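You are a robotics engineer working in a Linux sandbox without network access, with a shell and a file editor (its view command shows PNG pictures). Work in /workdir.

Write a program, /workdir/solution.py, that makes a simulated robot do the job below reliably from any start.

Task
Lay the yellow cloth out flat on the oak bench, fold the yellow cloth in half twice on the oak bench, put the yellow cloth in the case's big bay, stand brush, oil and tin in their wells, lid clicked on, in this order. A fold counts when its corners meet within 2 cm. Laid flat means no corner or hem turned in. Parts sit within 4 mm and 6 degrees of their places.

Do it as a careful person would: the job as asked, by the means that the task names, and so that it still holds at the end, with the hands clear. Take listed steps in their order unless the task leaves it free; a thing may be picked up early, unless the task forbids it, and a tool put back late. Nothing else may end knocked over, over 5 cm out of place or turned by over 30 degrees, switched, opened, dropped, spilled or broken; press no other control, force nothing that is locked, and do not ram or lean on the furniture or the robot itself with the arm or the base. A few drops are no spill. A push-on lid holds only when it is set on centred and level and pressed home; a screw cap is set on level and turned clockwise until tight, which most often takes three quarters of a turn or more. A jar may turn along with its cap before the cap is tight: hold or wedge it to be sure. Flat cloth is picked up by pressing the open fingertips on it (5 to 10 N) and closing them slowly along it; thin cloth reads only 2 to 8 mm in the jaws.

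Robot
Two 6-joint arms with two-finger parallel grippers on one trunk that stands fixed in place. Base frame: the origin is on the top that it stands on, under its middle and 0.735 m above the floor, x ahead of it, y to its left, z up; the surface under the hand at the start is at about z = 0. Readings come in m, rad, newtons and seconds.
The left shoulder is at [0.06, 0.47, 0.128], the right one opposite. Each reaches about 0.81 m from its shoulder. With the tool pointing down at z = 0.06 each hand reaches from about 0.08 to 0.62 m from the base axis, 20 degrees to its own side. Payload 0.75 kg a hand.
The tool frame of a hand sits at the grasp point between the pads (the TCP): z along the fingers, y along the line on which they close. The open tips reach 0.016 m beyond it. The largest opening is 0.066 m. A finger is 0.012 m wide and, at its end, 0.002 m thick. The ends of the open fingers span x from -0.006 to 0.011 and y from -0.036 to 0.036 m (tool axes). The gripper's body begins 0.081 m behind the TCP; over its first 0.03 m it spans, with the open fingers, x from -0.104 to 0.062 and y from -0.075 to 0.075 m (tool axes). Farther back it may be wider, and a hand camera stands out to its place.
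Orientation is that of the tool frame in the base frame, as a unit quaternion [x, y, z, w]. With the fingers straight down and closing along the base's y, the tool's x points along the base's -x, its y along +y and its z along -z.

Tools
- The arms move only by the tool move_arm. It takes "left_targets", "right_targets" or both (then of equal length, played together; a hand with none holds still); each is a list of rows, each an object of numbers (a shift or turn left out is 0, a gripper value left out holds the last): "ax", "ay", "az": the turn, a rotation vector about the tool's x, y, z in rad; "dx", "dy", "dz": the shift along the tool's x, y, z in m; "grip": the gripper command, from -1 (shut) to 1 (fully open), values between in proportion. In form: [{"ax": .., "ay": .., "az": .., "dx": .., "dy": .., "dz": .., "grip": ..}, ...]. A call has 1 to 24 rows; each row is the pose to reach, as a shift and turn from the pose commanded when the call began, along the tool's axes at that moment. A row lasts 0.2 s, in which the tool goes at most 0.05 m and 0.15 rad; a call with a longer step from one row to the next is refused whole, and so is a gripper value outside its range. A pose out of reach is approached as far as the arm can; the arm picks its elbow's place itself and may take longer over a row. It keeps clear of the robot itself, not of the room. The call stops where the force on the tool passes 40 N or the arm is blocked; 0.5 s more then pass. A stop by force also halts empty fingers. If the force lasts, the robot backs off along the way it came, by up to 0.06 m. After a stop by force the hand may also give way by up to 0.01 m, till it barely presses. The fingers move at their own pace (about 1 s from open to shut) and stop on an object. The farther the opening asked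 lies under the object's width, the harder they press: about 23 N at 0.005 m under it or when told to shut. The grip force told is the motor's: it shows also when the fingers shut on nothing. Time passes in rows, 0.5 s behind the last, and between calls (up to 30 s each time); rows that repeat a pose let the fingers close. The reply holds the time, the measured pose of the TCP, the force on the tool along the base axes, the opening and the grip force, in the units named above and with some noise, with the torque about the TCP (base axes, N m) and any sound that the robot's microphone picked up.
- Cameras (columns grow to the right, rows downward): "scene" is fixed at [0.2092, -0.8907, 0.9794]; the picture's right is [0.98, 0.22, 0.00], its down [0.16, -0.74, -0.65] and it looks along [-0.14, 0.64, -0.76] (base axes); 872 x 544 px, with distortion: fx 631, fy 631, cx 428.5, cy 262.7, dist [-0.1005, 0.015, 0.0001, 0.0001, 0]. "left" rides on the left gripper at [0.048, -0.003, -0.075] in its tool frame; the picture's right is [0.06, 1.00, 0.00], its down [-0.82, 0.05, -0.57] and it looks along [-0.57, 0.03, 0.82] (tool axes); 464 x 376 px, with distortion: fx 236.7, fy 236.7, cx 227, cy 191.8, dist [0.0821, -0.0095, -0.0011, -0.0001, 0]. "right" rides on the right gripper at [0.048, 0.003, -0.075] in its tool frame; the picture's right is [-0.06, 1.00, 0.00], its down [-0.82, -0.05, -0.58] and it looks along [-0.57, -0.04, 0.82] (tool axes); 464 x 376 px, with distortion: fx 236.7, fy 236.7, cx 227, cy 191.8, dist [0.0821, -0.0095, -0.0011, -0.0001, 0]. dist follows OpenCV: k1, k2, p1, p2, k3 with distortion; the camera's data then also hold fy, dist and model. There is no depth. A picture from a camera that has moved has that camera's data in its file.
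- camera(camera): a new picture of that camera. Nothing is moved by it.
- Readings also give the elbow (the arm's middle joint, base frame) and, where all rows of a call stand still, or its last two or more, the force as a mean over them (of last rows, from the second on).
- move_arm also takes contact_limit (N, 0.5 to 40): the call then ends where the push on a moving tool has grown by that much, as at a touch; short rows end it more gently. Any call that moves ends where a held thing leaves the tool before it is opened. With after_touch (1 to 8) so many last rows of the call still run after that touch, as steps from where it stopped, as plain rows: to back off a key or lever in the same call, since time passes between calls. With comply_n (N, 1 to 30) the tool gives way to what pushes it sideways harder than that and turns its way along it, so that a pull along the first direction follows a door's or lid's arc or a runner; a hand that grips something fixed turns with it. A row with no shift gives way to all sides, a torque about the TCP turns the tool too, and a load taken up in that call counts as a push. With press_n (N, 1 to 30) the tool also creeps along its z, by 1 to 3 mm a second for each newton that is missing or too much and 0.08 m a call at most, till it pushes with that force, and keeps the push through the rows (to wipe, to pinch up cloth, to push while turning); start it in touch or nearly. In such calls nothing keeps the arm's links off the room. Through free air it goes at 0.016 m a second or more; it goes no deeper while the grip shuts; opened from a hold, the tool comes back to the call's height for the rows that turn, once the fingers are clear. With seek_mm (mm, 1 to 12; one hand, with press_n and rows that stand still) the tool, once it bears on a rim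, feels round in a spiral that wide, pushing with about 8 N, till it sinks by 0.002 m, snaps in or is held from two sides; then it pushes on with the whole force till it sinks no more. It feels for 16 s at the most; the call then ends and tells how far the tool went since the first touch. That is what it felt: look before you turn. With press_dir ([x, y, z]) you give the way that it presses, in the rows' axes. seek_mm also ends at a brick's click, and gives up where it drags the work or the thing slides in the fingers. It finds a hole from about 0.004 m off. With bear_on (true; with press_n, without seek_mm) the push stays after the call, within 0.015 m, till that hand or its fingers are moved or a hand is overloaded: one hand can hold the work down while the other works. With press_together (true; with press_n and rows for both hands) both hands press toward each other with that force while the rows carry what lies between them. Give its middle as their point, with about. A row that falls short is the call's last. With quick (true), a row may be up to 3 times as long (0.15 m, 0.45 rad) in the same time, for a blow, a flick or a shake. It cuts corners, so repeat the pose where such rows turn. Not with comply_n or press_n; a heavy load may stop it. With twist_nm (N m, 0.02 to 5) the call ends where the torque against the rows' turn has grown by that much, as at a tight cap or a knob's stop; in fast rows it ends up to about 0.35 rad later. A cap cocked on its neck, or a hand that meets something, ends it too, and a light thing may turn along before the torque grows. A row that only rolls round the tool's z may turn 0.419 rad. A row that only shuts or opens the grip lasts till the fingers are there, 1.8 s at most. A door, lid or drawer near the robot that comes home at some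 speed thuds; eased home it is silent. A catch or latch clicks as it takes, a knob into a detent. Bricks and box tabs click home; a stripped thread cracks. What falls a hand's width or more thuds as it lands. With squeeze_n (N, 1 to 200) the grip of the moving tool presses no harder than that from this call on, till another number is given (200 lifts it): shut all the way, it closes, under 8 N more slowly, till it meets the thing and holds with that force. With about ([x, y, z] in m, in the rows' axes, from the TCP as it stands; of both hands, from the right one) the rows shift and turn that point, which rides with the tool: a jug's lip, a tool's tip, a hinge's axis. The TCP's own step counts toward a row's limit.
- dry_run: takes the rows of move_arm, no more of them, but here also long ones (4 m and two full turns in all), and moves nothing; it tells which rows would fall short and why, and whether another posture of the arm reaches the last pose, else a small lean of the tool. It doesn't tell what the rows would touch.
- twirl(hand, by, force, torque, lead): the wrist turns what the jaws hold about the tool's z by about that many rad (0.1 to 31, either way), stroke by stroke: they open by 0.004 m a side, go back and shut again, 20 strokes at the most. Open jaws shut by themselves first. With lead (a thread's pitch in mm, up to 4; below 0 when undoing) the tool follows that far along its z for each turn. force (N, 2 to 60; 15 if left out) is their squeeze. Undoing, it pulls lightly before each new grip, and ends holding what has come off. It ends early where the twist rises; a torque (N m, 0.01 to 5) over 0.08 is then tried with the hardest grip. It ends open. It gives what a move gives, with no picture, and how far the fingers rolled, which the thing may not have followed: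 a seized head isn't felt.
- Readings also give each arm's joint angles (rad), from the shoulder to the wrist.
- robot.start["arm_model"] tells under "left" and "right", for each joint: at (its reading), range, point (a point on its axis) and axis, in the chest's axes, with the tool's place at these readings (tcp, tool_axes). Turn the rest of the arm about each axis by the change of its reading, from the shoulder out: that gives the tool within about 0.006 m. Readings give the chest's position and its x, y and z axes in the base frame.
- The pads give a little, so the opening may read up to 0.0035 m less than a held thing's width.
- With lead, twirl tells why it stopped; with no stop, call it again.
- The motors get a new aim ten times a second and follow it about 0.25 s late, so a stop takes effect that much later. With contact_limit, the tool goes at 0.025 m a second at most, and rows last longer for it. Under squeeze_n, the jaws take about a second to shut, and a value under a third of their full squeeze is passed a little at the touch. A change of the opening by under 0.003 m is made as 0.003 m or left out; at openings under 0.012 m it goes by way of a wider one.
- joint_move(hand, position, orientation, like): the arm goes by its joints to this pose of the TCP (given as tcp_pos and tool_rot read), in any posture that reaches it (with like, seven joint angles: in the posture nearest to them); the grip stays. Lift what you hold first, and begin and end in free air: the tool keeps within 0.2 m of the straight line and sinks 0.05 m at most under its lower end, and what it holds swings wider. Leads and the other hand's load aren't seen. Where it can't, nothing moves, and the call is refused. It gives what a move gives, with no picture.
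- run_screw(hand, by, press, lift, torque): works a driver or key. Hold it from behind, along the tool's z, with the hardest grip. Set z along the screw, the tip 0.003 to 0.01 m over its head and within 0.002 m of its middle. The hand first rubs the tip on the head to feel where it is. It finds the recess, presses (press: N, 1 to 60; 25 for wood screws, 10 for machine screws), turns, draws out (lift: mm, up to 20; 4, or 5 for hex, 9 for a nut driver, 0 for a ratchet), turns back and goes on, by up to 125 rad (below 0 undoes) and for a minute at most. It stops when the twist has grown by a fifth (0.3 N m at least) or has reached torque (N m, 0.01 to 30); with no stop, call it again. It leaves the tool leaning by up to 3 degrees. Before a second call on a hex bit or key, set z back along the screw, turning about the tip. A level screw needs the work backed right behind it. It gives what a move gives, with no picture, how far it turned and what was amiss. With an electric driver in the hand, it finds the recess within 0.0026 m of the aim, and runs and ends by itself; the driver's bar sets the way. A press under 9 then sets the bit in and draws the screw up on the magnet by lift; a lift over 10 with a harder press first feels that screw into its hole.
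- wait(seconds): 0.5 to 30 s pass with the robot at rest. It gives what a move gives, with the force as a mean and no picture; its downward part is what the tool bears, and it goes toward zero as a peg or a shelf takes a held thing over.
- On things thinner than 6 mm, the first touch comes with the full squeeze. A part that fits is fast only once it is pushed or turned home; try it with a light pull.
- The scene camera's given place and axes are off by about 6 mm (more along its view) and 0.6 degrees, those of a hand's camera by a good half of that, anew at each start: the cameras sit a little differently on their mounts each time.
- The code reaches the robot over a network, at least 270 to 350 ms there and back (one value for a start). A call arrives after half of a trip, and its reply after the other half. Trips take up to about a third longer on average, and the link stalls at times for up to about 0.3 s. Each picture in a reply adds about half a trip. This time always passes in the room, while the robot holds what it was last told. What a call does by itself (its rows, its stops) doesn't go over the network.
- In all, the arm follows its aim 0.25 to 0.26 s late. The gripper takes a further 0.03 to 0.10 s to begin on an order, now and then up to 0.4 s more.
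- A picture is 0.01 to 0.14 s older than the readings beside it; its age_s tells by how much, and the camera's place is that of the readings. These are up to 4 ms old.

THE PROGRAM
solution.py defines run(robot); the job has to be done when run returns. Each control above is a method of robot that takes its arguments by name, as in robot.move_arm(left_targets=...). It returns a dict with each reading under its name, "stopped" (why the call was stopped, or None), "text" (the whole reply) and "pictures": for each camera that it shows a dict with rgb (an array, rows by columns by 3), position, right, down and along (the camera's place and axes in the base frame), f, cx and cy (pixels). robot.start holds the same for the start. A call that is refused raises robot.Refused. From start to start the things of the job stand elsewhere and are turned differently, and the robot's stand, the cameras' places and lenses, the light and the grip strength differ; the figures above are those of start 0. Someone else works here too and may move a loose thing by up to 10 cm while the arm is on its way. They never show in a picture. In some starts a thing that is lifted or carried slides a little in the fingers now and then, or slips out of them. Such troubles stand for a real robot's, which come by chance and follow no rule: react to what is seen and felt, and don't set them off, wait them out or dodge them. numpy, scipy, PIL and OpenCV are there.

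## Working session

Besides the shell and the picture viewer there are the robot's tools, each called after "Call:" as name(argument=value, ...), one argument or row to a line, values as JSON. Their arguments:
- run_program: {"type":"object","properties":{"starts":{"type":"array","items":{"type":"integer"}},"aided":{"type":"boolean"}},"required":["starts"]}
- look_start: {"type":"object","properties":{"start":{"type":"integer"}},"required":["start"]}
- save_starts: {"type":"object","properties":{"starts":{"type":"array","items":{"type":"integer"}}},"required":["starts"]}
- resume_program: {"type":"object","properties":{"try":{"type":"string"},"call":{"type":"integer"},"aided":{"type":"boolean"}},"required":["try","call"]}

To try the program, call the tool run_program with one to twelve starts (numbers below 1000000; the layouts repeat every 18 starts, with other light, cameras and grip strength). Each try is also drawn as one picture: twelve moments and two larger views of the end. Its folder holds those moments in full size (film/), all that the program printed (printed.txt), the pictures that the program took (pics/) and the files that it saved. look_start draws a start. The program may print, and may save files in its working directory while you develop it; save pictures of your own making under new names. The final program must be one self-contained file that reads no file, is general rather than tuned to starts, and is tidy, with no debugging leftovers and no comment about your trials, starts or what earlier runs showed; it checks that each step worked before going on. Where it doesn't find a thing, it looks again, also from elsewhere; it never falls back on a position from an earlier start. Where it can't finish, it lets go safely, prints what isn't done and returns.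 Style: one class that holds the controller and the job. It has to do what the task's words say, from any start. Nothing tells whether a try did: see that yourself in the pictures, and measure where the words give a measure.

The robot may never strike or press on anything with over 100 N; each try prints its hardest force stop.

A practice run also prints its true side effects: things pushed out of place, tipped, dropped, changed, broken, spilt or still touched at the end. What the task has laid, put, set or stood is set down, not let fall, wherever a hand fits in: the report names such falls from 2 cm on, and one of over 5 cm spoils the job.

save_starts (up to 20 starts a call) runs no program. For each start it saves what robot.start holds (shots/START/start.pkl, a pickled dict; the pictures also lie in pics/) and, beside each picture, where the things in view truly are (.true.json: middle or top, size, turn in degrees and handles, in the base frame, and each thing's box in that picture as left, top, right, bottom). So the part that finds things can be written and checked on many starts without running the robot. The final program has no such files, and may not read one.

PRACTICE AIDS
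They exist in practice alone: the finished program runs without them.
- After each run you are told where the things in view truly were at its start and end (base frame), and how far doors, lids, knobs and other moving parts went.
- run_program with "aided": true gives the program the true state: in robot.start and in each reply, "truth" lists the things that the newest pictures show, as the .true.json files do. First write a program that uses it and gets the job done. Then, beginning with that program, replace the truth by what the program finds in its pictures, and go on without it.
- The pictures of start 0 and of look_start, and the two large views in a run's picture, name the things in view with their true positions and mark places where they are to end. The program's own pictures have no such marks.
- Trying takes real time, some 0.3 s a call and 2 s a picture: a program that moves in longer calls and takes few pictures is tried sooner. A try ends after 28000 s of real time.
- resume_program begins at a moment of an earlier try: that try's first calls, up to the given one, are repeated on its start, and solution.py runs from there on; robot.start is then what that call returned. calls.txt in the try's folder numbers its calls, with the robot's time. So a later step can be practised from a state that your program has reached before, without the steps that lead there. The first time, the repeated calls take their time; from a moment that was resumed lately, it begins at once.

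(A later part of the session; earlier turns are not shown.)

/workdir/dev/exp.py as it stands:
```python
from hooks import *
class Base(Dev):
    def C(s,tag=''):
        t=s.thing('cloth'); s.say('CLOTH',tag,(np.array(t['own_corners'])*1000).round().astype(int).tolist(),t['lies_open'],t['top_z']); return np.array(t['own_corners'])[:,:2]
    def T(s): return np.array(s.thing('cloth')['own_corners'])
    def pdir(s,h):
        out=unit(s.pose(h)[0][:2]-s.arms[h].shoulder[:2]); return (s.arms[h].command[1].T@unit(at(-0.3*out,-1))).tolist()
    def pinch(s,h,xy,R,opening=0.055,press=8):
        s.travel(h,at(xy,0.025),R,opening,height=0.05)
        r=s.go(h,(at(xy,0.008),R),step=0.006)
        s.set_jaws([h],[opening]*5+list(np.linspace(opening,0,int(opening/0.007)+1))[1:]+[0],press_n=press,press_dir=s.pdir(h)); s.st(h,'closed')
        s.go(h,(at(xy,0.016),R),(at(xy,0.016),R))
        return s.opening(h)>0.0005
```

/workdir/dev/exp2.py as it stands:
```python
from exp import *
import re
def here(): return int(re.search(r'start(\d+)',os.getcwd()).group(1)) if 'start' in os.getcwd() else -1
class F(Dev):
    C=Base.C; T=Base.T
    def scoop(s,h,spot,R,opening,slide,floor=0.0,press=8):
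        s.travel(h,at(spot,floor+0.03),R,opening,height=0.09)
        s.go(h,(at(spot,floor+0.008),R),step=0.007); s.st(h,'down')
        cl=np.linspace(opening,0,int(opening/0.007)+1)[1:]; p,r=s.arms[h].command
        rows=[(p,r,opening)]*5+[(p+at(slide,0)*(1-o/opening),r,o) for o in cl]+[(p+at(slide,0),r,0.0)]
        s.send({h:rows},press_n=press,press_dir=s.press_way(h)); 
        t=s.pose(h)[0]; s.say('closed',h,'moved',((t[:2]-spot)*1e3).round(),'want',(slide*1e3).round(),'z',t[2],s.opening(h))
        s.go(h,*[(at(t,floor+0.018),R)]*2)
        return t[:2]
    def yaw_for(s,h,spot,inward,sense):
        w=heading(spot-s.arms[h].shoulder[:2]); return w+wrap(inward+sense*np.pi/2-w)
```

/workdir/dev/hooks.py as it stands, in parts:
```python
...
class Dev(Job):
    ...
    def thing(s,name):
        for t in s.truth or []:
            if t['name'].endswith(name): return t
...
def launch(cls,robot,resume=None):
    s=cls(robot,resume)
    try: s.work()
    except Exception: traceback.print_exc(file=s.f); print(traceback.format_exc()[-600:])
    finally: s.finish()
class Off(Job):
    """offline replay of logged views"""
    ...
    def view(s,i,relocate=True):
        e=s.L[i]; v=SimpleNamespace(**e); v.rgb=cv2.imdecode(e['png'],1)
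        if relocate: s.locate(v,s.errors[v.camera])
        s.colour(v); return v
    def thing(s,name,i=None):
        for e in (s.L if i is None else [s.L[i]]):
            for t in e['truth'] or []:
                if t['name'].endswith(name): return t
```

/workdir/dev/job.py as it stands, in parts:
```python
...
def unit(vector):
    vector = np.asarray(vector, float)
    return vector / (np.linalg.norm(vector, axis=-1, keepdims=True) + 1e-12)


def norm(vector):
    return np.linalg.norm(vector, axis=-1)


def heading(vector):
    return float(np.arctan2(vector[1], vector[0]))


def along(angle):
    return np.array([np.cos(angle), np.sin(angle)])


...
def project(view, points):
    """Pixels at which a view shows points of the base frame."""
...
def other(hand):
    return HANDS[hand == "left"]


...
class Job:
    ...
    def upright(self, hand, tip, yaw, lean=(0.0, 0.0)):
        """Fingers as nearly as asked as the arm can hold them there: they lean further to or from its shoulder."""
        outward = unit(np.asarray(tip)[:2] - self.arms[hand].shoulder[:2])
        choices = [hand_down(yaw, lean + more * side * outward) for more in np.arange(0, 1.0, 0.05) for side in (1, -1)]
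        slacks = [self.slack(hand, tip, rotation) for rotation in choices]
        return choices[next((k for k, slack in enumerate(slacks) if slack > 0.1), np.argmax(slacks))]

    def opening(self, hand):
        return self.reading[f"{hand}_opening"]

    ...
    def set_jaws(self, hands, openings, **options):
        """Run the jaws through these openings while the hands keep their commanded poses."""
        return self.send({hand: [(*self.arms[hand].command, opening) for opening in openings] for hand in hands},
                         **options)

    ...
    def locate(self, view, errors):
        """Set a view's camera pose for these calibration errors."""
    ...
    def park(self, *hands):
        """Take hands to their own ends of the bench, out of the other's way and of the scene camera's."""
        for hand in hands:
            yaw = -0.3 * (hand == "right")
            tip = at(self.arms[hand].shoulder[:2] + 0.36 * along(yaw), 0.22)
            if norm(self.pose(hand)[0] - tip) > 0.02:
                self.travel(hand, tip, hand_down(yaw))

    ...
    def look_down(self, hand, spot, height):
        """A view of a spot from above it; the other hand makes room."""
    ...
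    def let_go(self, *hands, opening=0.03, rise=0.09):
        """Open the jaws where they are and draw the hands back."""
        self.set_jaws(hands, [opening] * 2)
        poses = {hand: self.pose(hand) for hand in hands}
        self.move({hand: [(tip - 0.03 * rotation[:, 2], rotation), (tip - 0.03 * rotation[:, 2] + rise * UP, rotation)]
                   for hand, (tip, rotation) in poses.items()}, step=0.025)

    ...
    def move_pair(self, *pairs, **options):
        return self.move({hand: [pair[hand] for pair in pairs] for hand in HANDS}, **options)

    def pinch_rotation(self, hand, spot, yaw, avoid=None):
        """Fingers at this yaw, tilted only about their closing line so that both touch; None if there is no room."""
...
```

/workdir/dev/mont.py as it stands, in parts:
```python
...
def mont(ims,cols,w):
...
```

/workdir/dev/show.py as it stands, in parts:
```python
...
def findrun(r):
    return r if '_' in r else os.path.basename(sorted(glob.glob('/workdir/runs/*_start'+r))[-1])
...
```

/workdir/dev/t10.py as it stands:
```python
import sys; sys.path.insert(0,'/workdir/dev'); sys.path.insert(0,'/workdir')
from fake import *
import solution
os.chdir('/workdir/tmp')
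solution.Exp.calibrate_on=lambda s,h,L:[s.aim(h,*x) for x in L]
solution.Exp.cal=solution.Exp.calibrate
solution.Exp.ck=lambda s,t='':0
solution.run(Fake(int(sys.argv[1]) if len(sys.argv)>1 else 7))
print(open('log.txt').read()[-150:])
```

Call:
resume_program(
  try="014_start14",
  call=89,
  aided=true,
)

```text
start 14: the program ran to its end; ended at 239 s after 22 calls; force stops 0; side effects: none; picture: runs/017_start14/film.png
truly, at the start (base frame, m): yellow cloth middle [0.25, 0.006, 0.016], its own corners [[0.222, 0.043, 0.001], [0.184, -0.024, 0.001], [0.31, -0.057, 0.001], [0.319, 0.133, 0.002]], 30% lying open; oak bench top [0.225, 0.035, 0.0], turned -90.0 degrees; case's big bay top [0.287, -0.29, 0.005], turned -90.0 degrees; small wax tin middle [0.15, 0.326, 0.013], turned -158.0 degrees; small oil bottle middle [0.229, 0.303, 0.04], turned -89.0 degrees; round polish brush middle [0.45, 0.31, 0.032], turned 25.0 degrees; small wax tin lid middle [0.22, 0.422, 0.006], turned -60.0 degrees; small carton of corners middle [0.59, -0.481, 0.025], turned -86.0 degrees; small carton of zip pulls middle [0.59, -0.403, 0.029], turned -90.0 degrees; small carton of sliders middle [0.59, -0.325, 0.033], turned -93.0 degrees; care case middle [0.24, -0.29, 0.016], turned -90.0 degrees; small carton of toggles middle [0.59, 0.331, 0.025], turned -85.0 degrees; small carton of clasps middle [0.59, 0.409, 0.029], turned -93.0 degrees
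truly, at the end (base frame, m): yellow cloth middle [0.255, 0.015, 0.003], its own corners [[0.16, 0.157, 0.001], [0.202, -0.141, 0.001], [0.198, -0.124, 0.001], [0.17, 0.137, 0.007]], 46% lying open; oak bench top [0.225, 0.035, 0.0], turned -90.0 degrees; case's big bay top [0.287, -0.29, 0.005], turned -90.0 degrees; small wax tin middle [0.15, 0.326, 0.013], turned -158.0 degrees; small oil bottle middle [0.229, 0.303, 0.04], turned -89.0 degrees; round polish brush middle [0.45, 0.31, 0.032], turned 25.0 degrees; small carton of corners middle [0.59, -0.481, 0.025], turned -86.0 degrees; small carton of zip pulls middle [0.59, -0.403, 0.029], turned -90.0 degrees; small carton of sliders middle [0.59, -0.325, 0.033], turned -93.0 degrees; care case middle [0.24, -0.29, 0.016], turned -90.0 degrees
```

```bash
cd /workdir; for r in 015_start2 016_start4 017_start14; do echo $r; grep -vE "pic [0-9]|stops so far" runs/$r/log.txt | cut -c1-170; done; python3 dev/show.py 2,4,14 '[1,2,3,4]' 4 420
```

```text
015_start2
[105 t=253 rt=0] CLOTH  [[176, -134, 1], [477, -119, 7], [484, 185, 5], [178, 166, 9]] 0.97 0.009
[108 t=262 rt=8] down left [0.4757 0.1792 0.0087] off [-0.7  2.1  0.7] F [0.7, -0.5, 3.3] open 0.0418 0.1
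[109 t=265 rt=16] closed left moved [-11. -10.] want [-15. -15.] z 0.004280443729890757 0.0015
[110 t=267 rt=19] CLOTH pinched left [[181, -129, 1], [482, -112, 8], [460, 170, 22], [184, 170, 9]] 0.96 0.022
[112 t=273 rt=41] down right [ 0.4733 -0.1038  0.0072] off [-0.5  0.8 -0.8] F [-1.5, -1.8, 1.3] open 0.0418 0.1
[113 t=276 rt=55] closed right moved [-11.  12.] want [-16.  14.] z 0.00561024185050836 0.002
[114 t=277 rt=62] CLOTH pinched right [[186, -131, 1], [457, -89, 17], [461, 169, 27], [185, 169, 9]] 0.94 0.027
[116 t=281 rt=80] CLOTH top [[180, -131, 1], [330, -98, 106], [333, 158, 118], [186, 168, 9]] 0.57 0.118
[118 t=284 rt=96] CLOTH near [[168, -133, 1], [207, -103, 38], [206, 148, 44], [189, 166, 9]] 0.47 0.049
[120 t=286 rt=107] CLOTH down [[162, -133, 1], [199, -105, 18], [198, 147, 25], [189, 165, 9]] 0.46 0.028
[120 t=286 rt=107]  left [0.2071 0.1457 0.0137] off [-0.4 -0.6  1.7] F [0.8, -1.0, 2.9] open 0.0015 19.5
[120 t=286 rt=107]  right [ 0.2084 -0.1075  0.0133] off [ 0.8 -0.   1.3] F [0.9, 1.6, 3.7] open 0.002 19.7
[121 t=286 rt=109] CHECKPOINT down 121
[123 t=290 rt=125] CLOTH released [[155, -127, 1], [214, -115, 10], [195, 149, 31], [187, 165, 9]] 0.46 0.031
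[123 t=290 rt=125] MISS [array([  8., -16.]), array([59., 12.])]
[127 t=297 rt=134] CHECKPOINT folded 127
[127 t=297 rt=134] END
016_start4
[110 t=274 rt=0] CLOTH  [[402, -117, 1], [110, -117, 1], [107, 184, 10], [404, 182, 16]] 0.96 0.016
[113 t=285 rt=13] down left [0.1101 0.1751 0.0095] off [-4.6 -1.   1.5] F [1.1, -1.4, 3.8] open 0.0415 0.1
[114 t=288 rt=29] closed left moved [  8. -15.] want [ 15. -15.] z 0.007423040602003678 0.0017
[115 t=289 rt=34] CLOTH pinched left [[395, -111, 1], [101, -109, 1], [141, 171, 19], [396, 189, 16]] 0.93 0.019
[118 t=298 rt=66] down right [ 0.113  -0.0998  0.0073] off [ 3.9  1.8 -0.7] F [1.2, 1.2, 3.5] open 0.0418 0.0
[119 t=301 rt=79] closed right moved [15. 14.] want [15. 14.] z 0.0046290628243179505 0.002
[120 t=302 rt=85] CLOTH pinched right [[392, -116, 1], [125, -90, 5], [141, 170, 22], [394, 185, 17]] 0.92 0.022
[122 t=306 rt=103] CLOTH top [[399, -115, 1], [245, -87, 102], [263, 173, 108], [392, 184, 17]] 0.58 0.118
[124 t=310 rt=119] CLOTH near [[400, -115, 1], [363, -87, 28], [382, 169, 34], [393, 184, 16]] 0.48 0.043
[126 t=312 rt=130] CLOTH down [[401, -115, 1], [371, -85, 9], [389, 171, 20], [391, 184, 16]] 0.47 0.027
[126 t=312 rt=130]  left [0.372  0.1596 0.0116] off [-0.5 -1.7 -0.4] F [-0.3, -0.5, 1.9] open 0.0017 25.0
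[126 t=312 rt=130]  right [ 0.3709 -0.092   0.0124] off [0.5 0.4 0.4] F [-5.1, -6.7, 0.9] open 0.002 25.2
[127 t=312 rt=133] CHECKPOINT down 127
[129 t=316 rt=146] CLOTH released [[401, -115, 1], [360, -97, 7], [389, 181, 11], [392, 184, 16]] 0.48 0.03
[129 t=316 rt=146] MISS [array([-3., -3.]), array([-41.,  18.])]
[134 t=326 rt=163] CHECKPOINT folded 134
[134 t=326 rt=163] END
017_start14
[89 t=194 rt=0] CLOTH  [[171, 160, 1], [194, -142, 2], [503, -116, 12], [470, 179, 7]] 0.96 0.012
[92 t=203 rt=10] down left [0.4622 0.1699 0.0062] off [-0.6 -0.7 -1.8] F [1.3, 0.9, 3.4] open 0.0418 0.3
[93 t=206 rt=18] closed left moved [-11. -12.] want [-14. -16.] z 0.0014571800252721305 0.0024
[94 t=207 rt=22] CLOTH pinched left [[172, 163, 1], [198, -140, 2], [505, -114, 11], [451, 159, 11]] 0.95 0.022
[96 t=213 rt=40] down right [ 0.4958 -0.1065  0.0072] off [-0.6  0.7 -0.8] F [-0.8, 0.0, 2.7] open 0.0416 0.0
[97 t=216 rt=51] closed right moved [-10.   9.] want [-16.  13.] z 0.005265530230126381 0.0016
[98 t=218 rt=56] CLOTH pinched right [[176, 160, 1], [207, -146, 2], [485, -95, 19], [453, 158, 15]] 0.93 0.021
[100 t=221 rt=70] CLOTH top [[171, 159, 1], [207, -146, 2], [354, -104, 109], [327, 148, 110]] 0.56 0.115
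[102 t=225 rt=88] CLOTH near [[164, 157, 1], [208, -146, 2], [225, -116, 39], [203, 138, 38]] 0.46 0.054
[104 t=227 rt=99] CLOTH down [[165, 161, 1], [208, -146, 2], [218, -118, 18], [196, 138, 19]] 0.46 0.037
[104 t=227 rt=99]  left [0.1999 0.1388 0.0134] off [-0.1 -0.1  1.4] F [0.4, -1.2, 3.0] open 0.0024 3.3
[104 t=227 rt=99]  right [ 0.2272 -0.1209  0.0125] off [ 0.7 -0.3  0.5] F [-0.2, 1.6, 3.4] open 0.0016 16.6
[105 t=227 rt=101] CHECKPOINT down 105
[107 t=231 rt=116] CLOTH released [[160, 157, 1], [202, -141, 1], [198, -124, 1], [170, 137, 7]] 0.46 0.017
[107 t=231 rt=116] MISS [array([ 10., -20.]), array([-4., 17.])]
[111 t=238 rt=129] CHECKPOINT folded 111
[111 t=238 rt=129] END
```

View /workdir/tmp/a.png

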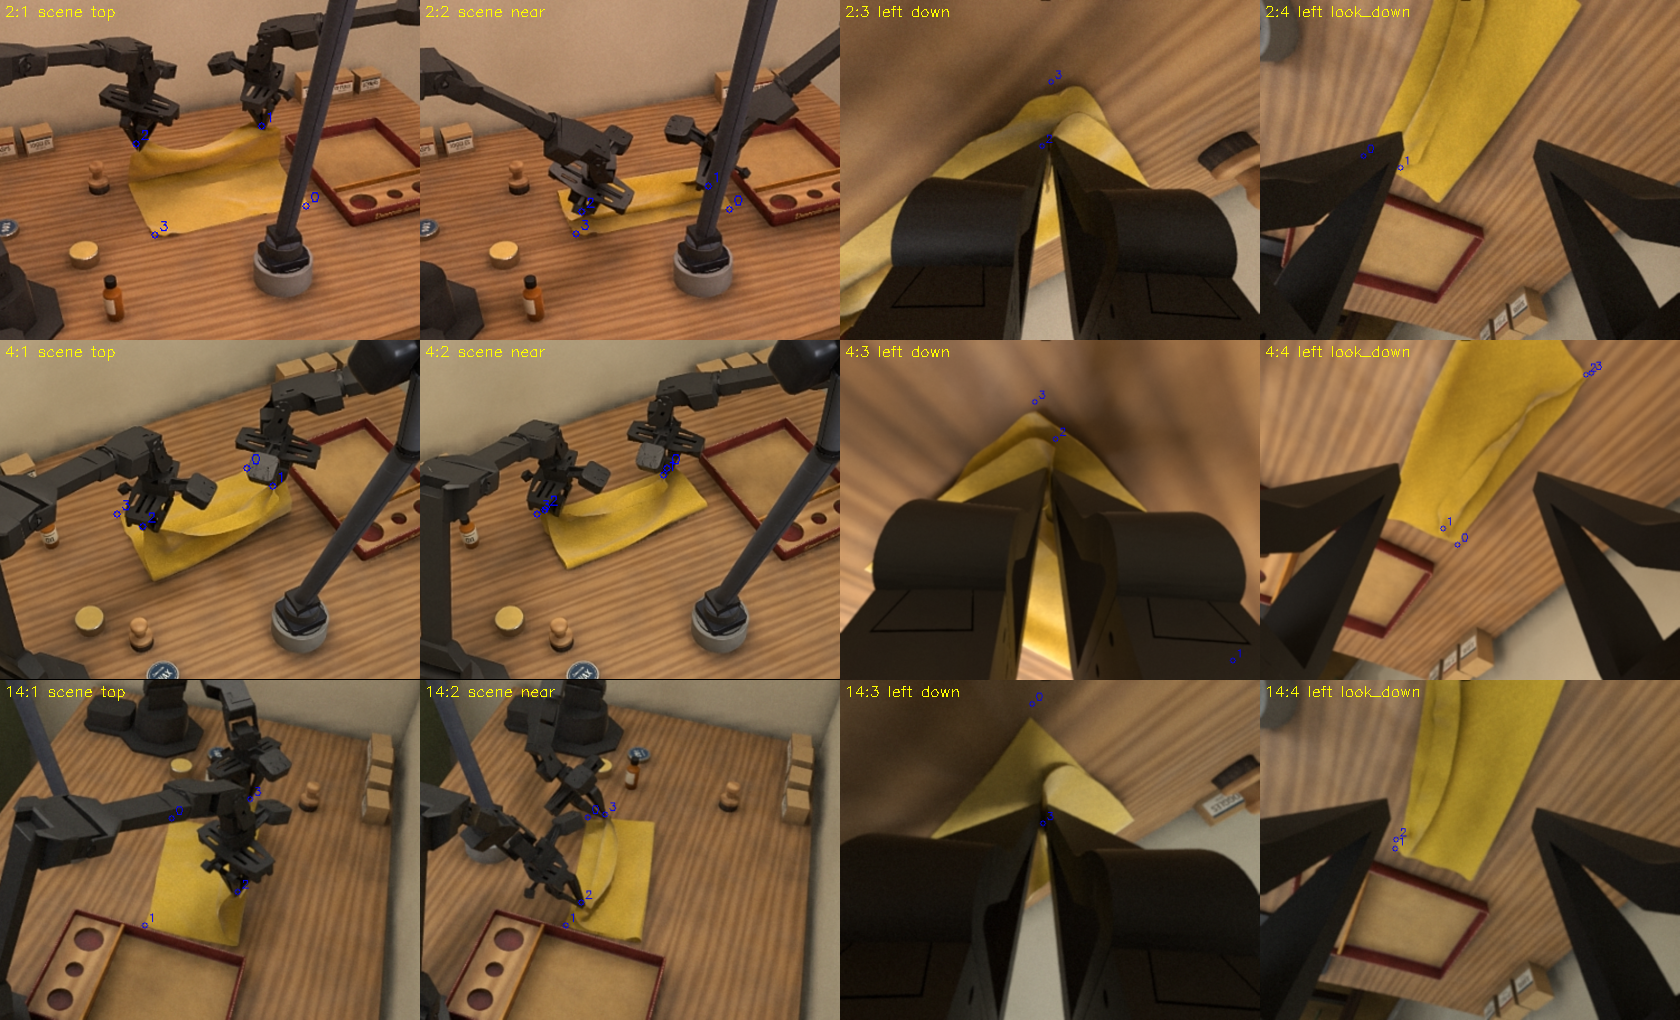

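```bash
cd /workdir; cat >> dev/exp2.py <<'E'
def runno(): return int(re.search(r'runs/(\d+)_',os.getcwd()).group(1)) if 'runs' in os.getcwd() else -1
CK={2:105,4:110,14:89,13:137}
E
cat > solution.py <<'E'
import sys; sys.path.insert(0,'/workdir/dev')
from exp2 import *
class Exp(F):
    def work(s):
        var={18:'A',19:'A',20:'B',21:'B'}.get(runno(),os.environ.get('V','A')); s.say('VARIANT',var)
        k=here(); c=s.C(); mid=c.mean(0); side=-1 if k==4 else 1
        idx={h:(int(np.argmax((c-mid)@[side,sg])),int(np.argmax((c-mid)@[-side,sg]))) for h,sg in zip(HANDS,(1,-1))}
        g={};yaw={};inw={}
        for h in HANDS:
            p=c[idx[h][0]]; u=unit(c[idx[other(h)][0]]-p); w=unit(c[idx[h][1]]-p)
            if var=='A': inw[h]=heading(u); spot=p+0.007*u+0.008*w
            else: inw[h]=heading(u+w); spot=p+0.011*along(inw[h])
            ys=[s.yaw_for(h,spot,inw[h],q) for q in (1,-1)]; wa=heading(spot-s.arms[h].shoulder[:2])
            yaw[h]=min(ys,key=lambda y:abs(y-wa) if var!='A' else abs(y)); R=s.pinch_rotation(h,spot,yaw[h])
            if h=='left': s.park('right')
            g[h]=s.scoop(h,spot,R,0.042,0.021*along(inw[h])); c=s.C('pinched '+h)
        def targets(c):
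            out={}
            for h in HANDS:
                p=c[idx[h][1]]; u=unit(c[idx[other(h)][1]]-p); w=np.array([u[1],-u[0]]); w=w*np.sign(w[0])*(side if var=='A' else -side)
                out[h]=p+(0.022*u+0.008*w if var=='A' else 0.019*u+0.021*w)
            return out
        def P(xy,z,lean):
            return {h:(at(xy[h],z),s.upright(h,at(xy[h],z),yaw[h],np.array(lean))) for h in HANDS}
        if var=='A':
            tg=targets(c); way=unit(sum(tg[h]-g[h] for h in HANDS)); L=0.7
            Q=lambda u,z,l:P({h:g[h]+u*(tg[h]-g[h]) for h in HANDS},z,-l*way)
            s.move_pair(Q(0.02,0.035,0),Q(0.15,0.065,0),Q(0.33,0.095,.2*L),Q(0.5,0.105,.5*L),step=0.02); s.C('top'); s.pic('scene','top')
            s.move_pair(Q(0.67,0.085,.8*L),Q(0.85,0.05,L),Q(0.97,0.025,L),step=0.02); s.C('near'); s.pic('scene','near')
            s.move_pair(Q(1,0.010,L),step=0.01)
        else:
            X0=0.29+side*0.1; Y=lambda x:{'left':np.array([x,0.03+0.131]),'right':np.array([x,0.03-0.131])}
            x0=(g['left'][0]+g['right'][0])/2
            s.move_pair(P(Y(x0-side*.02),0.08,(0,0)),P(Y(x0-side*.05),0.2,(0,0)),P(Y(X0+side*.02),0.33,(0,0))); s.C('hang')
            s.move_pair(P(Y(X0-side*.02),0.28,(0,0)),P(Y(X0-side*.12),0.2,(0,0)),P(Y(X0-side*.21),0.125,(0,0)),step=0.025); c=s.C('half'); s.pic('scene','half')
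            tg=targets(c); g=Y(X0-side*.21); Q=lambda u,z:P({h:g[h]+u*(tg[h]-g[h]) for h in HANDS},z,(0,0))
            s.move_pair(Q(0.3,0.12),Q(0.55,0.095),Q(0.8,0.05),Q(0.96,0.025),step=0.02); c=s.C('near'); s.pic('scene','near')
            tg=targets(c); s.move_pair(Q(1,0.011),step=0.01)
        s.C('down'); s.pic('left','down')
        s.let_go(*HANDS); c=s.C('released'); s.say('MISS',[((c[idx[h][0]]-c[idx[h][1]])*1e3).round() for h in HANDS])
        s.park('right'); s.look_down('left',np.array([c.mean(0)[0]+(0.07*side if var=='A' else -0.07*side),0.06]),0.22); s.ck('folded')
def run(robot): launch(Exp,robot,f'/workdir/runs/014_start{here()}/ck_{CK[here()]}.pkl' if here()>=0 else None)
E
V=A python3 dev/t10.py; V=B python3 dev/t10.py
```

```text
rt=0]   pic 3 left look_down ([[0.174, 0.025, 0.001], [0.156, -0.068, 0.001], [0.34, -0.016, 0.001], [0.203, 0.177, 0.001]], 0.37)
[20 t=38 rt=0] END

rt=0]   pic 3 left look_down ([[0.174, 0.025, 0.001], [0.156, -0.068, 0.001], [0.34, -0.016, 0.001], [0.203, 0.177, 0.001]], 0.37)
[22 t=46 rt=0] END
```

Call:
resume_program(
  try="014_start2",
  call=105,
  aided=true,
)

```text
start 2: the program ran to its end; ended at 300 s after 20 calls; force stops 0; side effects: none; picture: runs/018_start2/film.png
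truly, at the start (base frame, m): yellow cloth middle [0.191, 0.071, 0.016], its own corners [[0.175, 0.096, 0.001], [0.123, 0.018, 0.001], [0.254, -0.007, 0.001], [0.268, 0.199, 0.002]], 30% lying open; case's big bay top [0.287, -0.29, 0.005], turned -90.0 degrees; small wax tin middle [0.169, 0.306, 0.013], turned -39.0 degrees; small oil bottle middle [0.013, 0.286, 0.04], turned 151.0 degrees; round polish brush middle [0.383, 0.238, 0.032], turned 80.0 degrees; small wax tin lid middle [0.306, 0.433, 0.006], turned -13.0 degrees; small carton of corners middle [0.59, -0.481, 0.025], turned -86.0 degrees; small carton of zip pulls middle [0.59, -0.403, 0.029], turned -90.0 degrees; small carton of sliders middle [0.59, -0.325, 0.033], turned -93.0 degrees; small carton of clasps middle [0.59, 0.409, 0.029], turned -93.0 degrees; small carton of toggles middle [0.59, 0.331, 0.025], turned -85.0 degrees; small carton of strap ends middle [0.59, 0.487, 0.033], turned -91.0 degrees; care case middle [0.24, -0.29, 0.016], turned -90.0 degrees; small carton of key rings middle [0.59, 0.565, 0.025], turned -86.0 degrees
truly, at the end (base frame, m): yellow cloth middle [0.242, 0.024, 0.003], its own corners [[0.187, -0.138, 0.001], [0.185, -0.124, 0.009], [0.165, 0.156, 0.021], [0.173, 0.168, 0.01]], 49% lying open; oak bench top [0.225, 0.035, 0.0], turned -90.0 degrees; case's big bay top [0.287, -0.29, 0.005], turned -90.0 degrees; small wax tin middle [0.169, 0.306, 0.013], turned -39.0 degrees; small oil bottle middle [0.013, 0.286, 0.04], turned 151.0 degrees; round polish brush middle [0.383, 0.238, 0.032], turned 80.0 degrees; small wax tin lid middle [0.306, 0.433, 0.006], turned -13.0 degrees; small carton of corners middle [0.59, -0.481, 0.025], turned -86.0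 degrees; small carton of zip pulls middle [0.59, -0.403, 0.029], turned -90.0 degrees; small carton of sliders middle [0.59, -0.325, 0.033], turned -93.0 degrees; care case middle [0.24, -0.29, 0.016], turned -90.0 degrees
```

Call:
resume_program(
  try="014_start4",
  call=110,
  aided=true,
)

```text
start 4: the program ran to its end; ended at 321 s after 20 calls; force stops 0; side effects: none; picture: runs/019_start4/film.png
truly, at the start (base frame, m): yellow cloth middle [0.21, 0.066, 0.022], its own corners [[0.178, 0.1, 0.001], [0.143, -0.011, 0.001], [0.245, 0.009, 0.001], [0.289, 0.169, 0.001]], 26% lying open; oak bench top [0.225, 0.035, 0.0], turned -90.0 degrees; case's big bay top [0.287, -0.29, 0.005], turned -90.0 degrees; small wax tin middle [0.179, 0.327, 0.013], turned 1.0 degrees; small oil bottle middle [0.396, 0.329, 0.04], turned -97.0 degrees; round polish brush middle [0.12, 0.235, 0.032], turned 133.0 degrees; small wax tin lid middle [0.021, 0.256, 0.006], turned -70.0 degrees; small carton of corners middle [0.59, -0.481, 0.025], turned -86.0 degrees; small carton of zip pulls middle [0.59, -0.403, 0.029], turned -90.0 degrees; small carton of sliders middle [0.59, -0.325, 0.033], turned -93.0 degrees; care case middle [0.24, -0.29, 0.016], turned -90.0 degrees; small carton of toggles middle [0.59, 0.331, 0.025], turned -85.0 degrees
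truly, at the end (base frame, m): yellow cloth middle [0.346, 0.043, 0.004], its own corners [[0.404, -0.107, 0.002], [0.368, -0.088, 0.004], [0.391, 0.169, 0.035], [0.419, 0.184, 0.009]], 43% lying open; oak bench top [0.225, 0.035, 0.0], turned -90.0 degrees; case's big bay top [0.283, -0.295, 0.005], turned -89.0 degrees; small wax tin middle [0.179, 0.327, 0.013], turned 1.0 degrees; small oil bottle middle [0.396, 0.329, 0.04], turned -97.0 degrees; round polish brush middle [0.103, 0.26, 0.032], turned 132.0 degrees; small wax tin lid middle [0.021, 0.256, 0.006], turned -70.0 degrees; small carton of corners middle [0.59, -0.481, 0.025], turned -86.0 degrees; small carton of zip pulls middle [0.59, -0.403, 0.029], turned -90.0 degrees; small carton of sliders middle [0.59, -0.325, 0.033], turned -93.0 degrees; care case middle [0.236, -0.296, 0.016], turned -89.0 degrees; small carton of toggles middle [0.59, 0.331, 0.025], turned -85.0 degrees
```

Call:
resume_program(
  try="014_start14",
  call=89,
  aided=true,
)

```text
start 14: the program ran to its end; ended at 243 s after 21 calls; force stops 0; side effects: none; picture: runs/020_start14/film.png
truly, at the start (base frame, m): yellow cloth middle [0.25, 0.006, 0.016], its own corners [[0.222, 0.043, 0.001], [0.184, -0.024, 0.001], [0.31, -0.057, 0.001], [0.319, 0.133, 0.002]], 30% lying open; oak bench top [0.225, 0.035, 0.0], turned -90.0 degrees; case's big bay top [0.287, -0.29, 0.005], turned -90.0 degrees; small wax tin middle [0.15, 0.326, 0.013], turned -158.0 degrees; small oil bottle middle [0.229, 0.303, 0.04], turned -89.0 degrees; round polish brush middle [0.45, 0.31, 0.032], turned 25.0 degrees; small wax tin lid middle [0.22, 0.422, 0.006], turned -60.0 degrees; small carton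 of corners middle [0.59, -0.481, 0.025], turned -86.0 degrees; small carton of zip pulls middle [0.59, -0.403, 0.029], turned -90.0 degrees; small carton of sliders middle [0.59, -0.325, 0.033], turned -93.0 degrees; care case middle [0.24, -0.29, 0.016], turned -90.0 degrees; small carton of toggles middle [0.59, 0.331, 0.025], turned -85.0 degrees; small carton of clasps middle [0.59, 0.409, 0.029], turned -93.0 degrees
truly, at the end (base frame, m): yellow cloth middle [0.27, 0.068, 0.006], its own corners [[0.309, 0.231, 0.001], [0.363, -0.076, 0.001], [0.353, -0.066, 0.01], [0.309, 0.222, 0.007]], 46% lying open; oak bench top [0.225, 0.035, 0.0], turned -90.0 degrees; case's big bay top [0.287, -0.29, 0.005], turned -90.0 degrees; small wax tin middle [0.15, 0.326, 0.013], turned -158.0 degrees; small oil bottle middle [0.229, 0.303, 0.04], turned -89.0 degrees; round polish brush middle [0.45, 0.31, 0.032], turned 25.0 degrees; small wax tin lid middle [0.22, 0.422, 0.006], turned -60.0 degrees; small carton of zip pulls middle [0.59, -0.403, 0.029], turned -90.0 degrees; small carton of sliders middle [0.59, -0.325, 0.033], turned -93.0 degrees; care case middle [0.24, -0.29, 0.016], turned -90.0 degrees
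```

Call:
resume_program(
  try="014_start2",
  call=105,
  aided=true,
)

```text
start 2: the program ran to its end; ended at 300 s after 21 calls; force stops 0; side effects: none; picture: runs/021_start2/film.png
truly, at the start (base frame, m): yellow cloth middle [0.191, 0.071, 0.016], its own corners [[0.175, 0.096, 0.001], [0.123, 0.018, 0.001], [0.254, -0.007, 0.001], [0.268, 0.199, 0.002]], 30% lying open; case's big bay top [0.287, -0.29, 0.005], turned -90.0 degrees; small wax tin middle [0.169, 0.306, 0.013], turned -39.0 degrees; small oil bottle middle [0.013, 0.286, 0.04], turned 151.0 degrees; round polish brush middle [0.383, 0.238, 0.032], turned 80.0 degrees; small wax tin lid middle [0.306, 0.433, 0.006], turned -13.0 degrees; small carton of corners middle [0.59, -0.481, 0.025], turned -86.0 degrees; small carton of zip pulls middle [0.59, -0.403, 0.029], turned -90.0 degrees; small carton of sliders middle [0.59, -0.325, 0.033], turned -93.0 degrees; small carton of clasps middle [0.59, 0.409, 0.029], turned -93.0 degrees; small carton of toggles middle [0.59, 0.331, 0.025], turned -85.0 degrees; small carton of strap ends middle [0.59, 0.487, 0.033], turned -91.0 degrees; care case middle [0.24, -0.29, 0.016], turned -90.0 degrees; small carton of key rings middle [0.59, 0.565, 0.025], turned -86.0 degrees
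truly, at the end (base frame, m): yellow cloth middle [0.278, 0.025, 0.006], its own corners [[0.326, -0.134, 0.002], [0.315, -0.122, 0.007], [0.346, 0.161, 0.024], [0.352, 0.167, 0.008]], 44% lying open; oak bench top [0.225, 0.035, 0.0], turned -90.0 degrees; case's big bay top [0.287, -0.29, 0.005], turned -90.0 degrees; small wax tin middle [0.169, 0.306, 0.013], turned -39.0 degrees; small oil bottle middle [0.013, 0.286, 0.04], turned 151.0 degrees; round polish brush middle [0.383, 0.238, 0.032], turned 80.0 degrees; small wax tin lid middle [0.306, 0.433, 0.006], turned -13.0 degrees; small carton of corners middle [0.59, -0.481, 0.025], turned -86.0 degrees; small carton of zip pulls middle [0.59, -0.403, 0.029], turned -90.0 degrees; small carton of sliders middle [0.59, -0.325, 0.033], turned -93.0 degrees; care case middle [0.24, -0.29, 0.016], turned -90.0 degrees
```

```bash
cd /workdir; for r in 018_start2 019_start4 020_start14 021_start2; do echo $r; grep -E "CLOTH|MISS|closed|!" runs/$r/log.txt | grep -v "stops so far" | cut -d']' -f2- | cut -c1-130; done; python3 dev/show.py 018_start2,019_start4,020_start14,021_start2 '[0,1,2,3]' 4 400
```

```text
018_start2
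 CLOTH  [[176, -134, 1], [477, -119, 7], [484, 185, 5], [178, 166, 9]] 0.97 0.009
 closed left moved [ -0. -14.] want [ -0. -21.] z 0.004513409623632725 0.0015
 CLOTH pinched left [[182, -128, 1], [483, -107, 8], [477, 163, 1], [190, 175, 9]] 0.95 0.016
 closed right moved [ 2. 17.] want [-0. 21.] z 0.00588226789415016 0.0025
 CLOTH pinched right [[191, -133, 1], [466, -80, 3], [476, 163, 0], [190, 173, 9]] 0.92 0.016
 CLOTH top [[191, -133, 1], [327, -95, 93], [340, 159, 95], [189, 172, 9]] 0.6 0.109
 CLOTH near [[190, -132, 1], [199, -106, 21], [212, 152, 24], [179, 171, 10]] 0.46 0.04
 CLOTH down [[189, -131, 1], [191, -106, 5], [206, 150, 12], [176, 168, 9]] 0.46 0.027
 CLOTH released [[187, -138, 1], [185, -124, 9], [165, 156, 21], [173, 168, 10]] 0.49 0.026
 MISS [array([ -8., -12.]), array([-2., 14.])]
019_start4
 CLOTH  [[402, -117, 1], [110, -117, 1], [107, 184, 10], [404, 182, 16]] 0.96 0.016
 closed left moved [ -4. -21.] want [  0. -21.] z 0.007338539315512826 0.0017
 CLOTH pinched left [[399, -115, 1], [102, -109, 1], [115, 155, 24], [390, 188, 17]] 0.92 0.024
 closed right moved [ 4. 18.] want [ 1. 21.] z 0.002556561565209361 0.0084
 CLOTH pinched right [[397, -115, 1], [100, -87, 4], [115, 153, 27], [389, 188, 18]] 0.9 0.027
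 CLOTH top [[398, -115, 1], [237, -88, 106], [256, 158, 111], [389, 188, 17]] 0.55 0.117
 CLOTH near [[399, -115, 1], [368, -89, 31], [387, 161, 33], [410, 185, 12]] 0.44 0.039
 CLOTH down [[402, -114, 1], [377, -87, 14], [394, 159, 28], [421, 183, 7]] 0.43 0.028
 CLOTH released [[404, -107, 2], [368, -88, 4], [391, 169, 35], [419, 184, 9]] 0.43 0.035
 MISS [array([-28., -15.]), array([-36.,  19.])]
020_start14
 CLOTH  [[171, 160, 1], [194, -142, 2], [503, -116, 12], [470, 179, 7]] 0.96 0.012
 closed left moved [-13. -15.] want [-13. -16.] z 0.0014502911283573033 0.0019
 CLOTH pinched left [[171, 162, 1], [197, -141, 2], [505, -115, 11], [450, 156, 14]] 0.96 0.02
 closed right moved [-11.  10.] want [-17.  13.] z 0.005247909544669135 0.0016
 CLOTH pinched right [[173, 161, 1], [205, -147, 2], [483, -96, 19], [451, 154, 19]] 0.93 0.024
 CLOTH hang [[395, 225, 57], [416, -81, 23], [409, -98, 331], [412, 160, 336]] 0.14 0.343
 CLOTH half [[309, 229, 2], [372, -73, 1], [178, -101, 134], [183, 159, 137]] 0.6 0.143
 CLOTH near [[309, 230, 2], [366, -76, 1], [341, -57, 36], [291, 203, 38]] 0.46 0.043
 CLOTH down [[309, 230, 2], [364, -76, 1], [343, -56, 20], [296, 207, 21]] 0.46 0.04
 CLOTH released [[309, 231, 1], [363, -76, 1], [353, -66, 10], [309, 222, 7]] 0.46 0.039
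 MISS [array([ 0., -9.]), array([-10.,  10.])]
021_start2
 CLOTH  [[176, -134, 1], [477, -119, 7], [484, 185, 5], [178, 166, 9]] 0.97 0.009
 closed left moved [-11. -10.] want [-15. -15.] z 0.004581361331816528 0.0018
 CLOTH pinched left [[181, -129, 1], [482, -111, 8], [459, 170, 21], [183, 170, 9]] 0.96 0.021
 closed right moved [-12.  11.] want [-16.  14.] z 0.005805508748494986 0.002
 CLOTH pinched right [[186, -131, 1], [457, -89, 18], [460, 170, 26], [184, 169, 9]] 0.93 0.026
 CLOTH hang [[433, -121, 36], [404, -99, 328], [404, 166, 346], [375, 164, 49]] 0.11 0.346
 CLOTH half [[326, -133, 1], [177, -96, 133], [179, 163, 140], [351, 168, 7]] 0.56 0.14
 CLOTH near [[326, -133, 1], [295, -109, 32], [318, 153, 43], [352, 168, 7]] 0.44 0.043
 CLOTH down [[326, -134, 1], [301, -108, 17], [328, 152, 27], [352, 168, 7]] 0.43 0.037
 CLOTH released [[326, -134, 2], [315, -122, 7], [346, 161, 24], [352, 167, 8]] 0.44 0.037
 MISS [array([-6., -6.]), array([-11.,  12.])]
```

View /workdir/tmp/a.png

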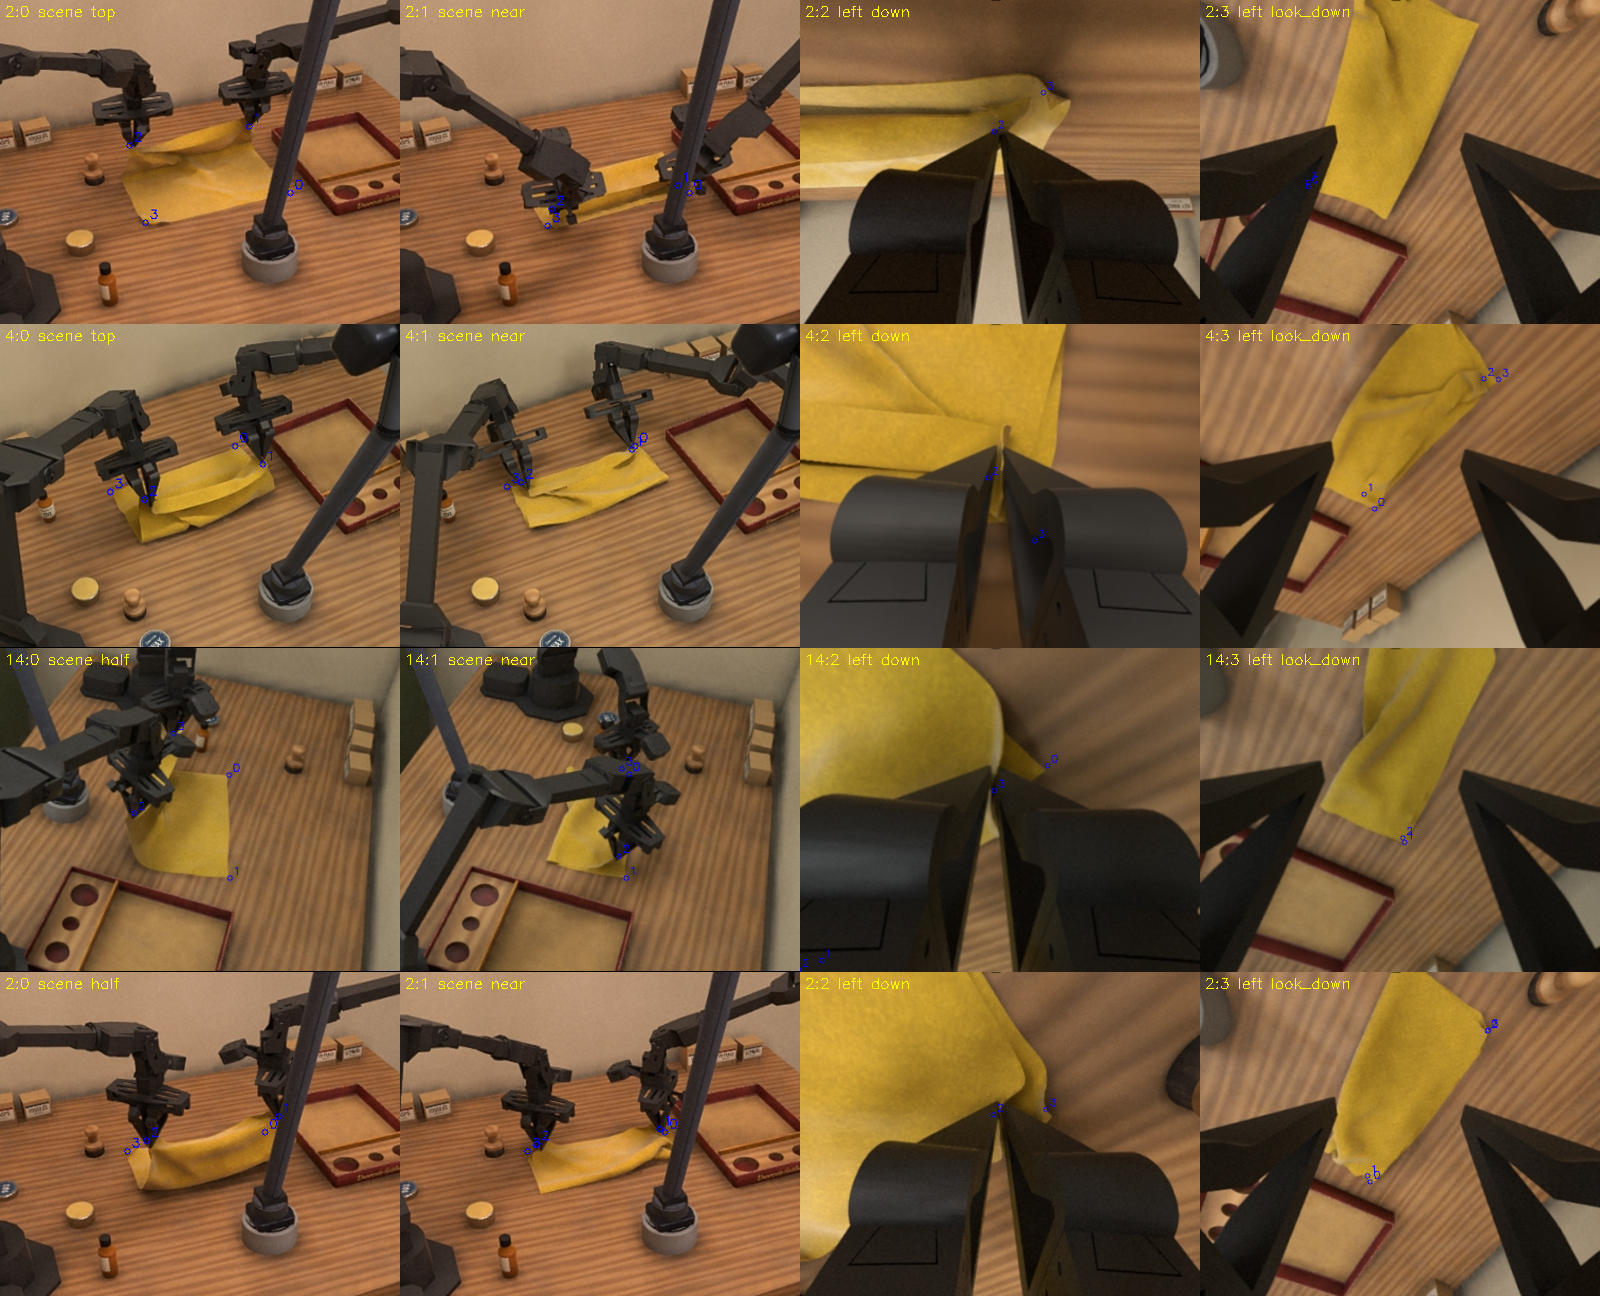

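```bash
cd /workdir; cat > dev/zoom.py <<'E'
import sys; sys.path.insert(0,'/workdir/dev')
from hooks import *
from mont import mont
from show import findrun
ims=[]
for a in sys.argv[1:]:
    run,i,k=a.split(':'); o=Off(findrun(run)); v=o.view(int(i)); c=np.array(o.thing('cloth',int(i))['own_corners'][int(k)])
    u,w=project(v,c); r=int(max(30,v.lens[0,0]*0.06/norm(v.pos-c))); im=cv2.getRectSubPix(v.rgb[...,::-1].copy(),(2*r,int(2*r*376/464)),(u,w))
    im=cv2.resize(im,(464,376),interpolation=cv2.INTER_CUBIC); cv2.circle(im,(232,188),3,(255,0,0),1); ims.append((im,f'{a} z={c[2]}'))
cv2.imwrite('/workdir/tmp/a.png',mont(ims,min(4,len(ims)),400))
E
python3 - <<'E'
import sys; sys.path.insert(0,'/workdir/dev')
from hooks import *
for run in ('014_start2','014_start4','014_start14','014_start7'):
    o=Off(run)
    for i,e in enumerate(o.L):
        cl=o.thing('cloth',i)
        if e['camera']=='scene' or not cl or cl['lies_open']<0.9: continue
        v=SimpleNamespace(**e); o.locate(v,o.errors[v.camera])
        for k,c in enumerate(cl['own_corners']):
            p=project(v,c)
            if c[2]>0.006 and 100<p[0]<360 and 30<p[1]<200: print(f'{run}:{i}:{k}',c[2],end='  ')
E
```

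```text
014_start2:8:1 0.007  014_start2:9:3 0.009  014_start2:13:1 0.007  014_start2:14:3 0.009  014_start4:13:2 0.01  014_start14:17:2 0.012  014_start14:20:2 0.012  014_start7:13:2 0.017  
```

```bash
cd /workdir; python3 dev/zoom.py 014_start2:8:1 014_start2:9:3 014_start2:14:3 014_start4:13:2 014_start14:17:2 014_start7:13:2 018_start2:2:3 021_start2:3:2
```

```text
(no output)
```

View /workdir/tmp/a.png

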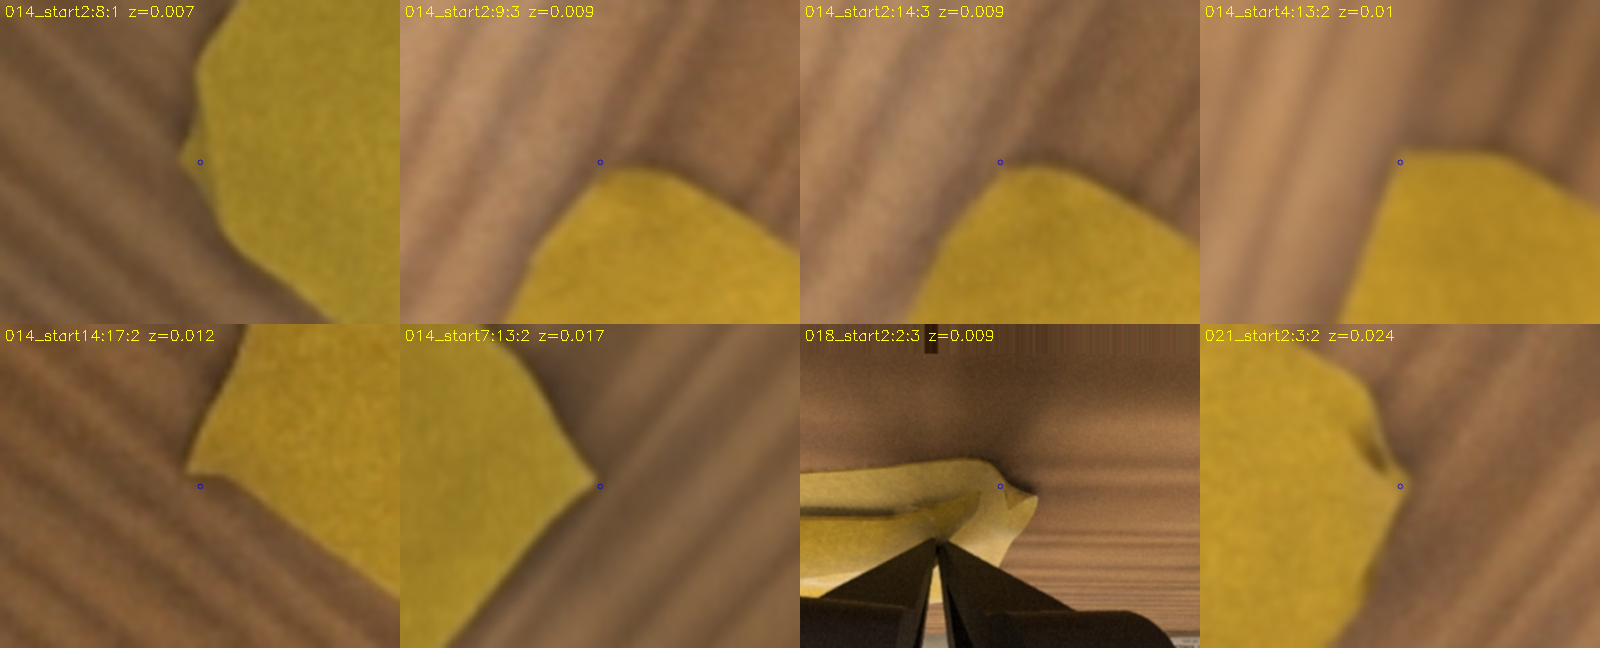

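```bash
cd /workdir; python3 - <<'E'
s=open('dev/exp2.py').read()
s=s.replace("def scoop(s,h,spot,R,opening,slide,floor=0.0,press=8):","def scoop(s,h,spot,R,opening,slide,floor=0.0,press=8,end=0.0):")
s=s.replace("cl=np.linspace(opening,0,int(opening/0.007)+1)[1:]","cl=np.linspace(opening,end,int(opening/0.007)+1)[1:]").replace("(p+at(slide,0),r,0.0)]","(p+at(slide,0),r,end)]")
s=s.replace("'z',t[2],s.opening(h))","'z',t[2],s.opening(h),s.reading[h+'_grip_force'])")
open('dev/exp2.py','w').write(s)
E
cat > solution.py <<'E'
import sys; sys.path.insert(0,'/workdir/dev')
from exp2 import *
class Exp(F):
    def work(s):
        k=here(); c=s.C()
        jobs={4:[('right',0,[.003,.003,.002,.002]),('right',1,[0,0,0])],14:[('left',0,[0,0,0]),('right',1,[.004,.003,.002,.002])]}.get(k,[('right',0,[.003])])
        for h,i,ends in jobs:
            s.park(other(h))
            for end in ends:
                c=s.T()[:,:2]; mid=c.mean(0); p=c[i]; inw=heading(mid-p); spot=p+0.011*along(inw)
                wa=heading(spot-s.arms[h].shoulder[:2]); yaw=min([s.yaw_for(h,spot,inw,q) for q in (1,-1)],key=lambda y:abs(y-wa)); R=s.pinch_rotation(h,spot,yaw)
                g=s.scoop(h,spot,R,0.042,0.021*along(inw),end=end)
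                s.go(h,(at(g+0.03*along(inw),0.1),R)); s.say('END',end,'lifted corner',s.T()[i],'open',s.opening(h),s.reading[h+'_grip_force'])
                s.go(h,(at(p+0.028*along(inw),0.011),R),step=0.02); s.set_jaws([h],[0.03]*2); s.go(h,(at(p+0.028*along(inw),0.05),R))
                T=s.T(); s.say('   after',T[i],'sides',norm(T[i]-T[i-1]).round(3),norm(T[i]-T[(i+1)%4]).round(3))
            s.pic(h,'end')
def run(robot): launch(Exp,robot,f'/workdir/runs/014_start{here()}/ck_{CK[here()]}.pkl' if here()>=0 else None)
E
python3 dev/t10.py
```

```text
t=19 rt=0]   pic 0 right end ([[0.174, 0.025, 0.001], [0.156, -0.068, 0.001], [0.34, -0.016, 0.001], [0.203, 0.177, 0.001]], 0.37)
[10 t=19 rt=0] END
```

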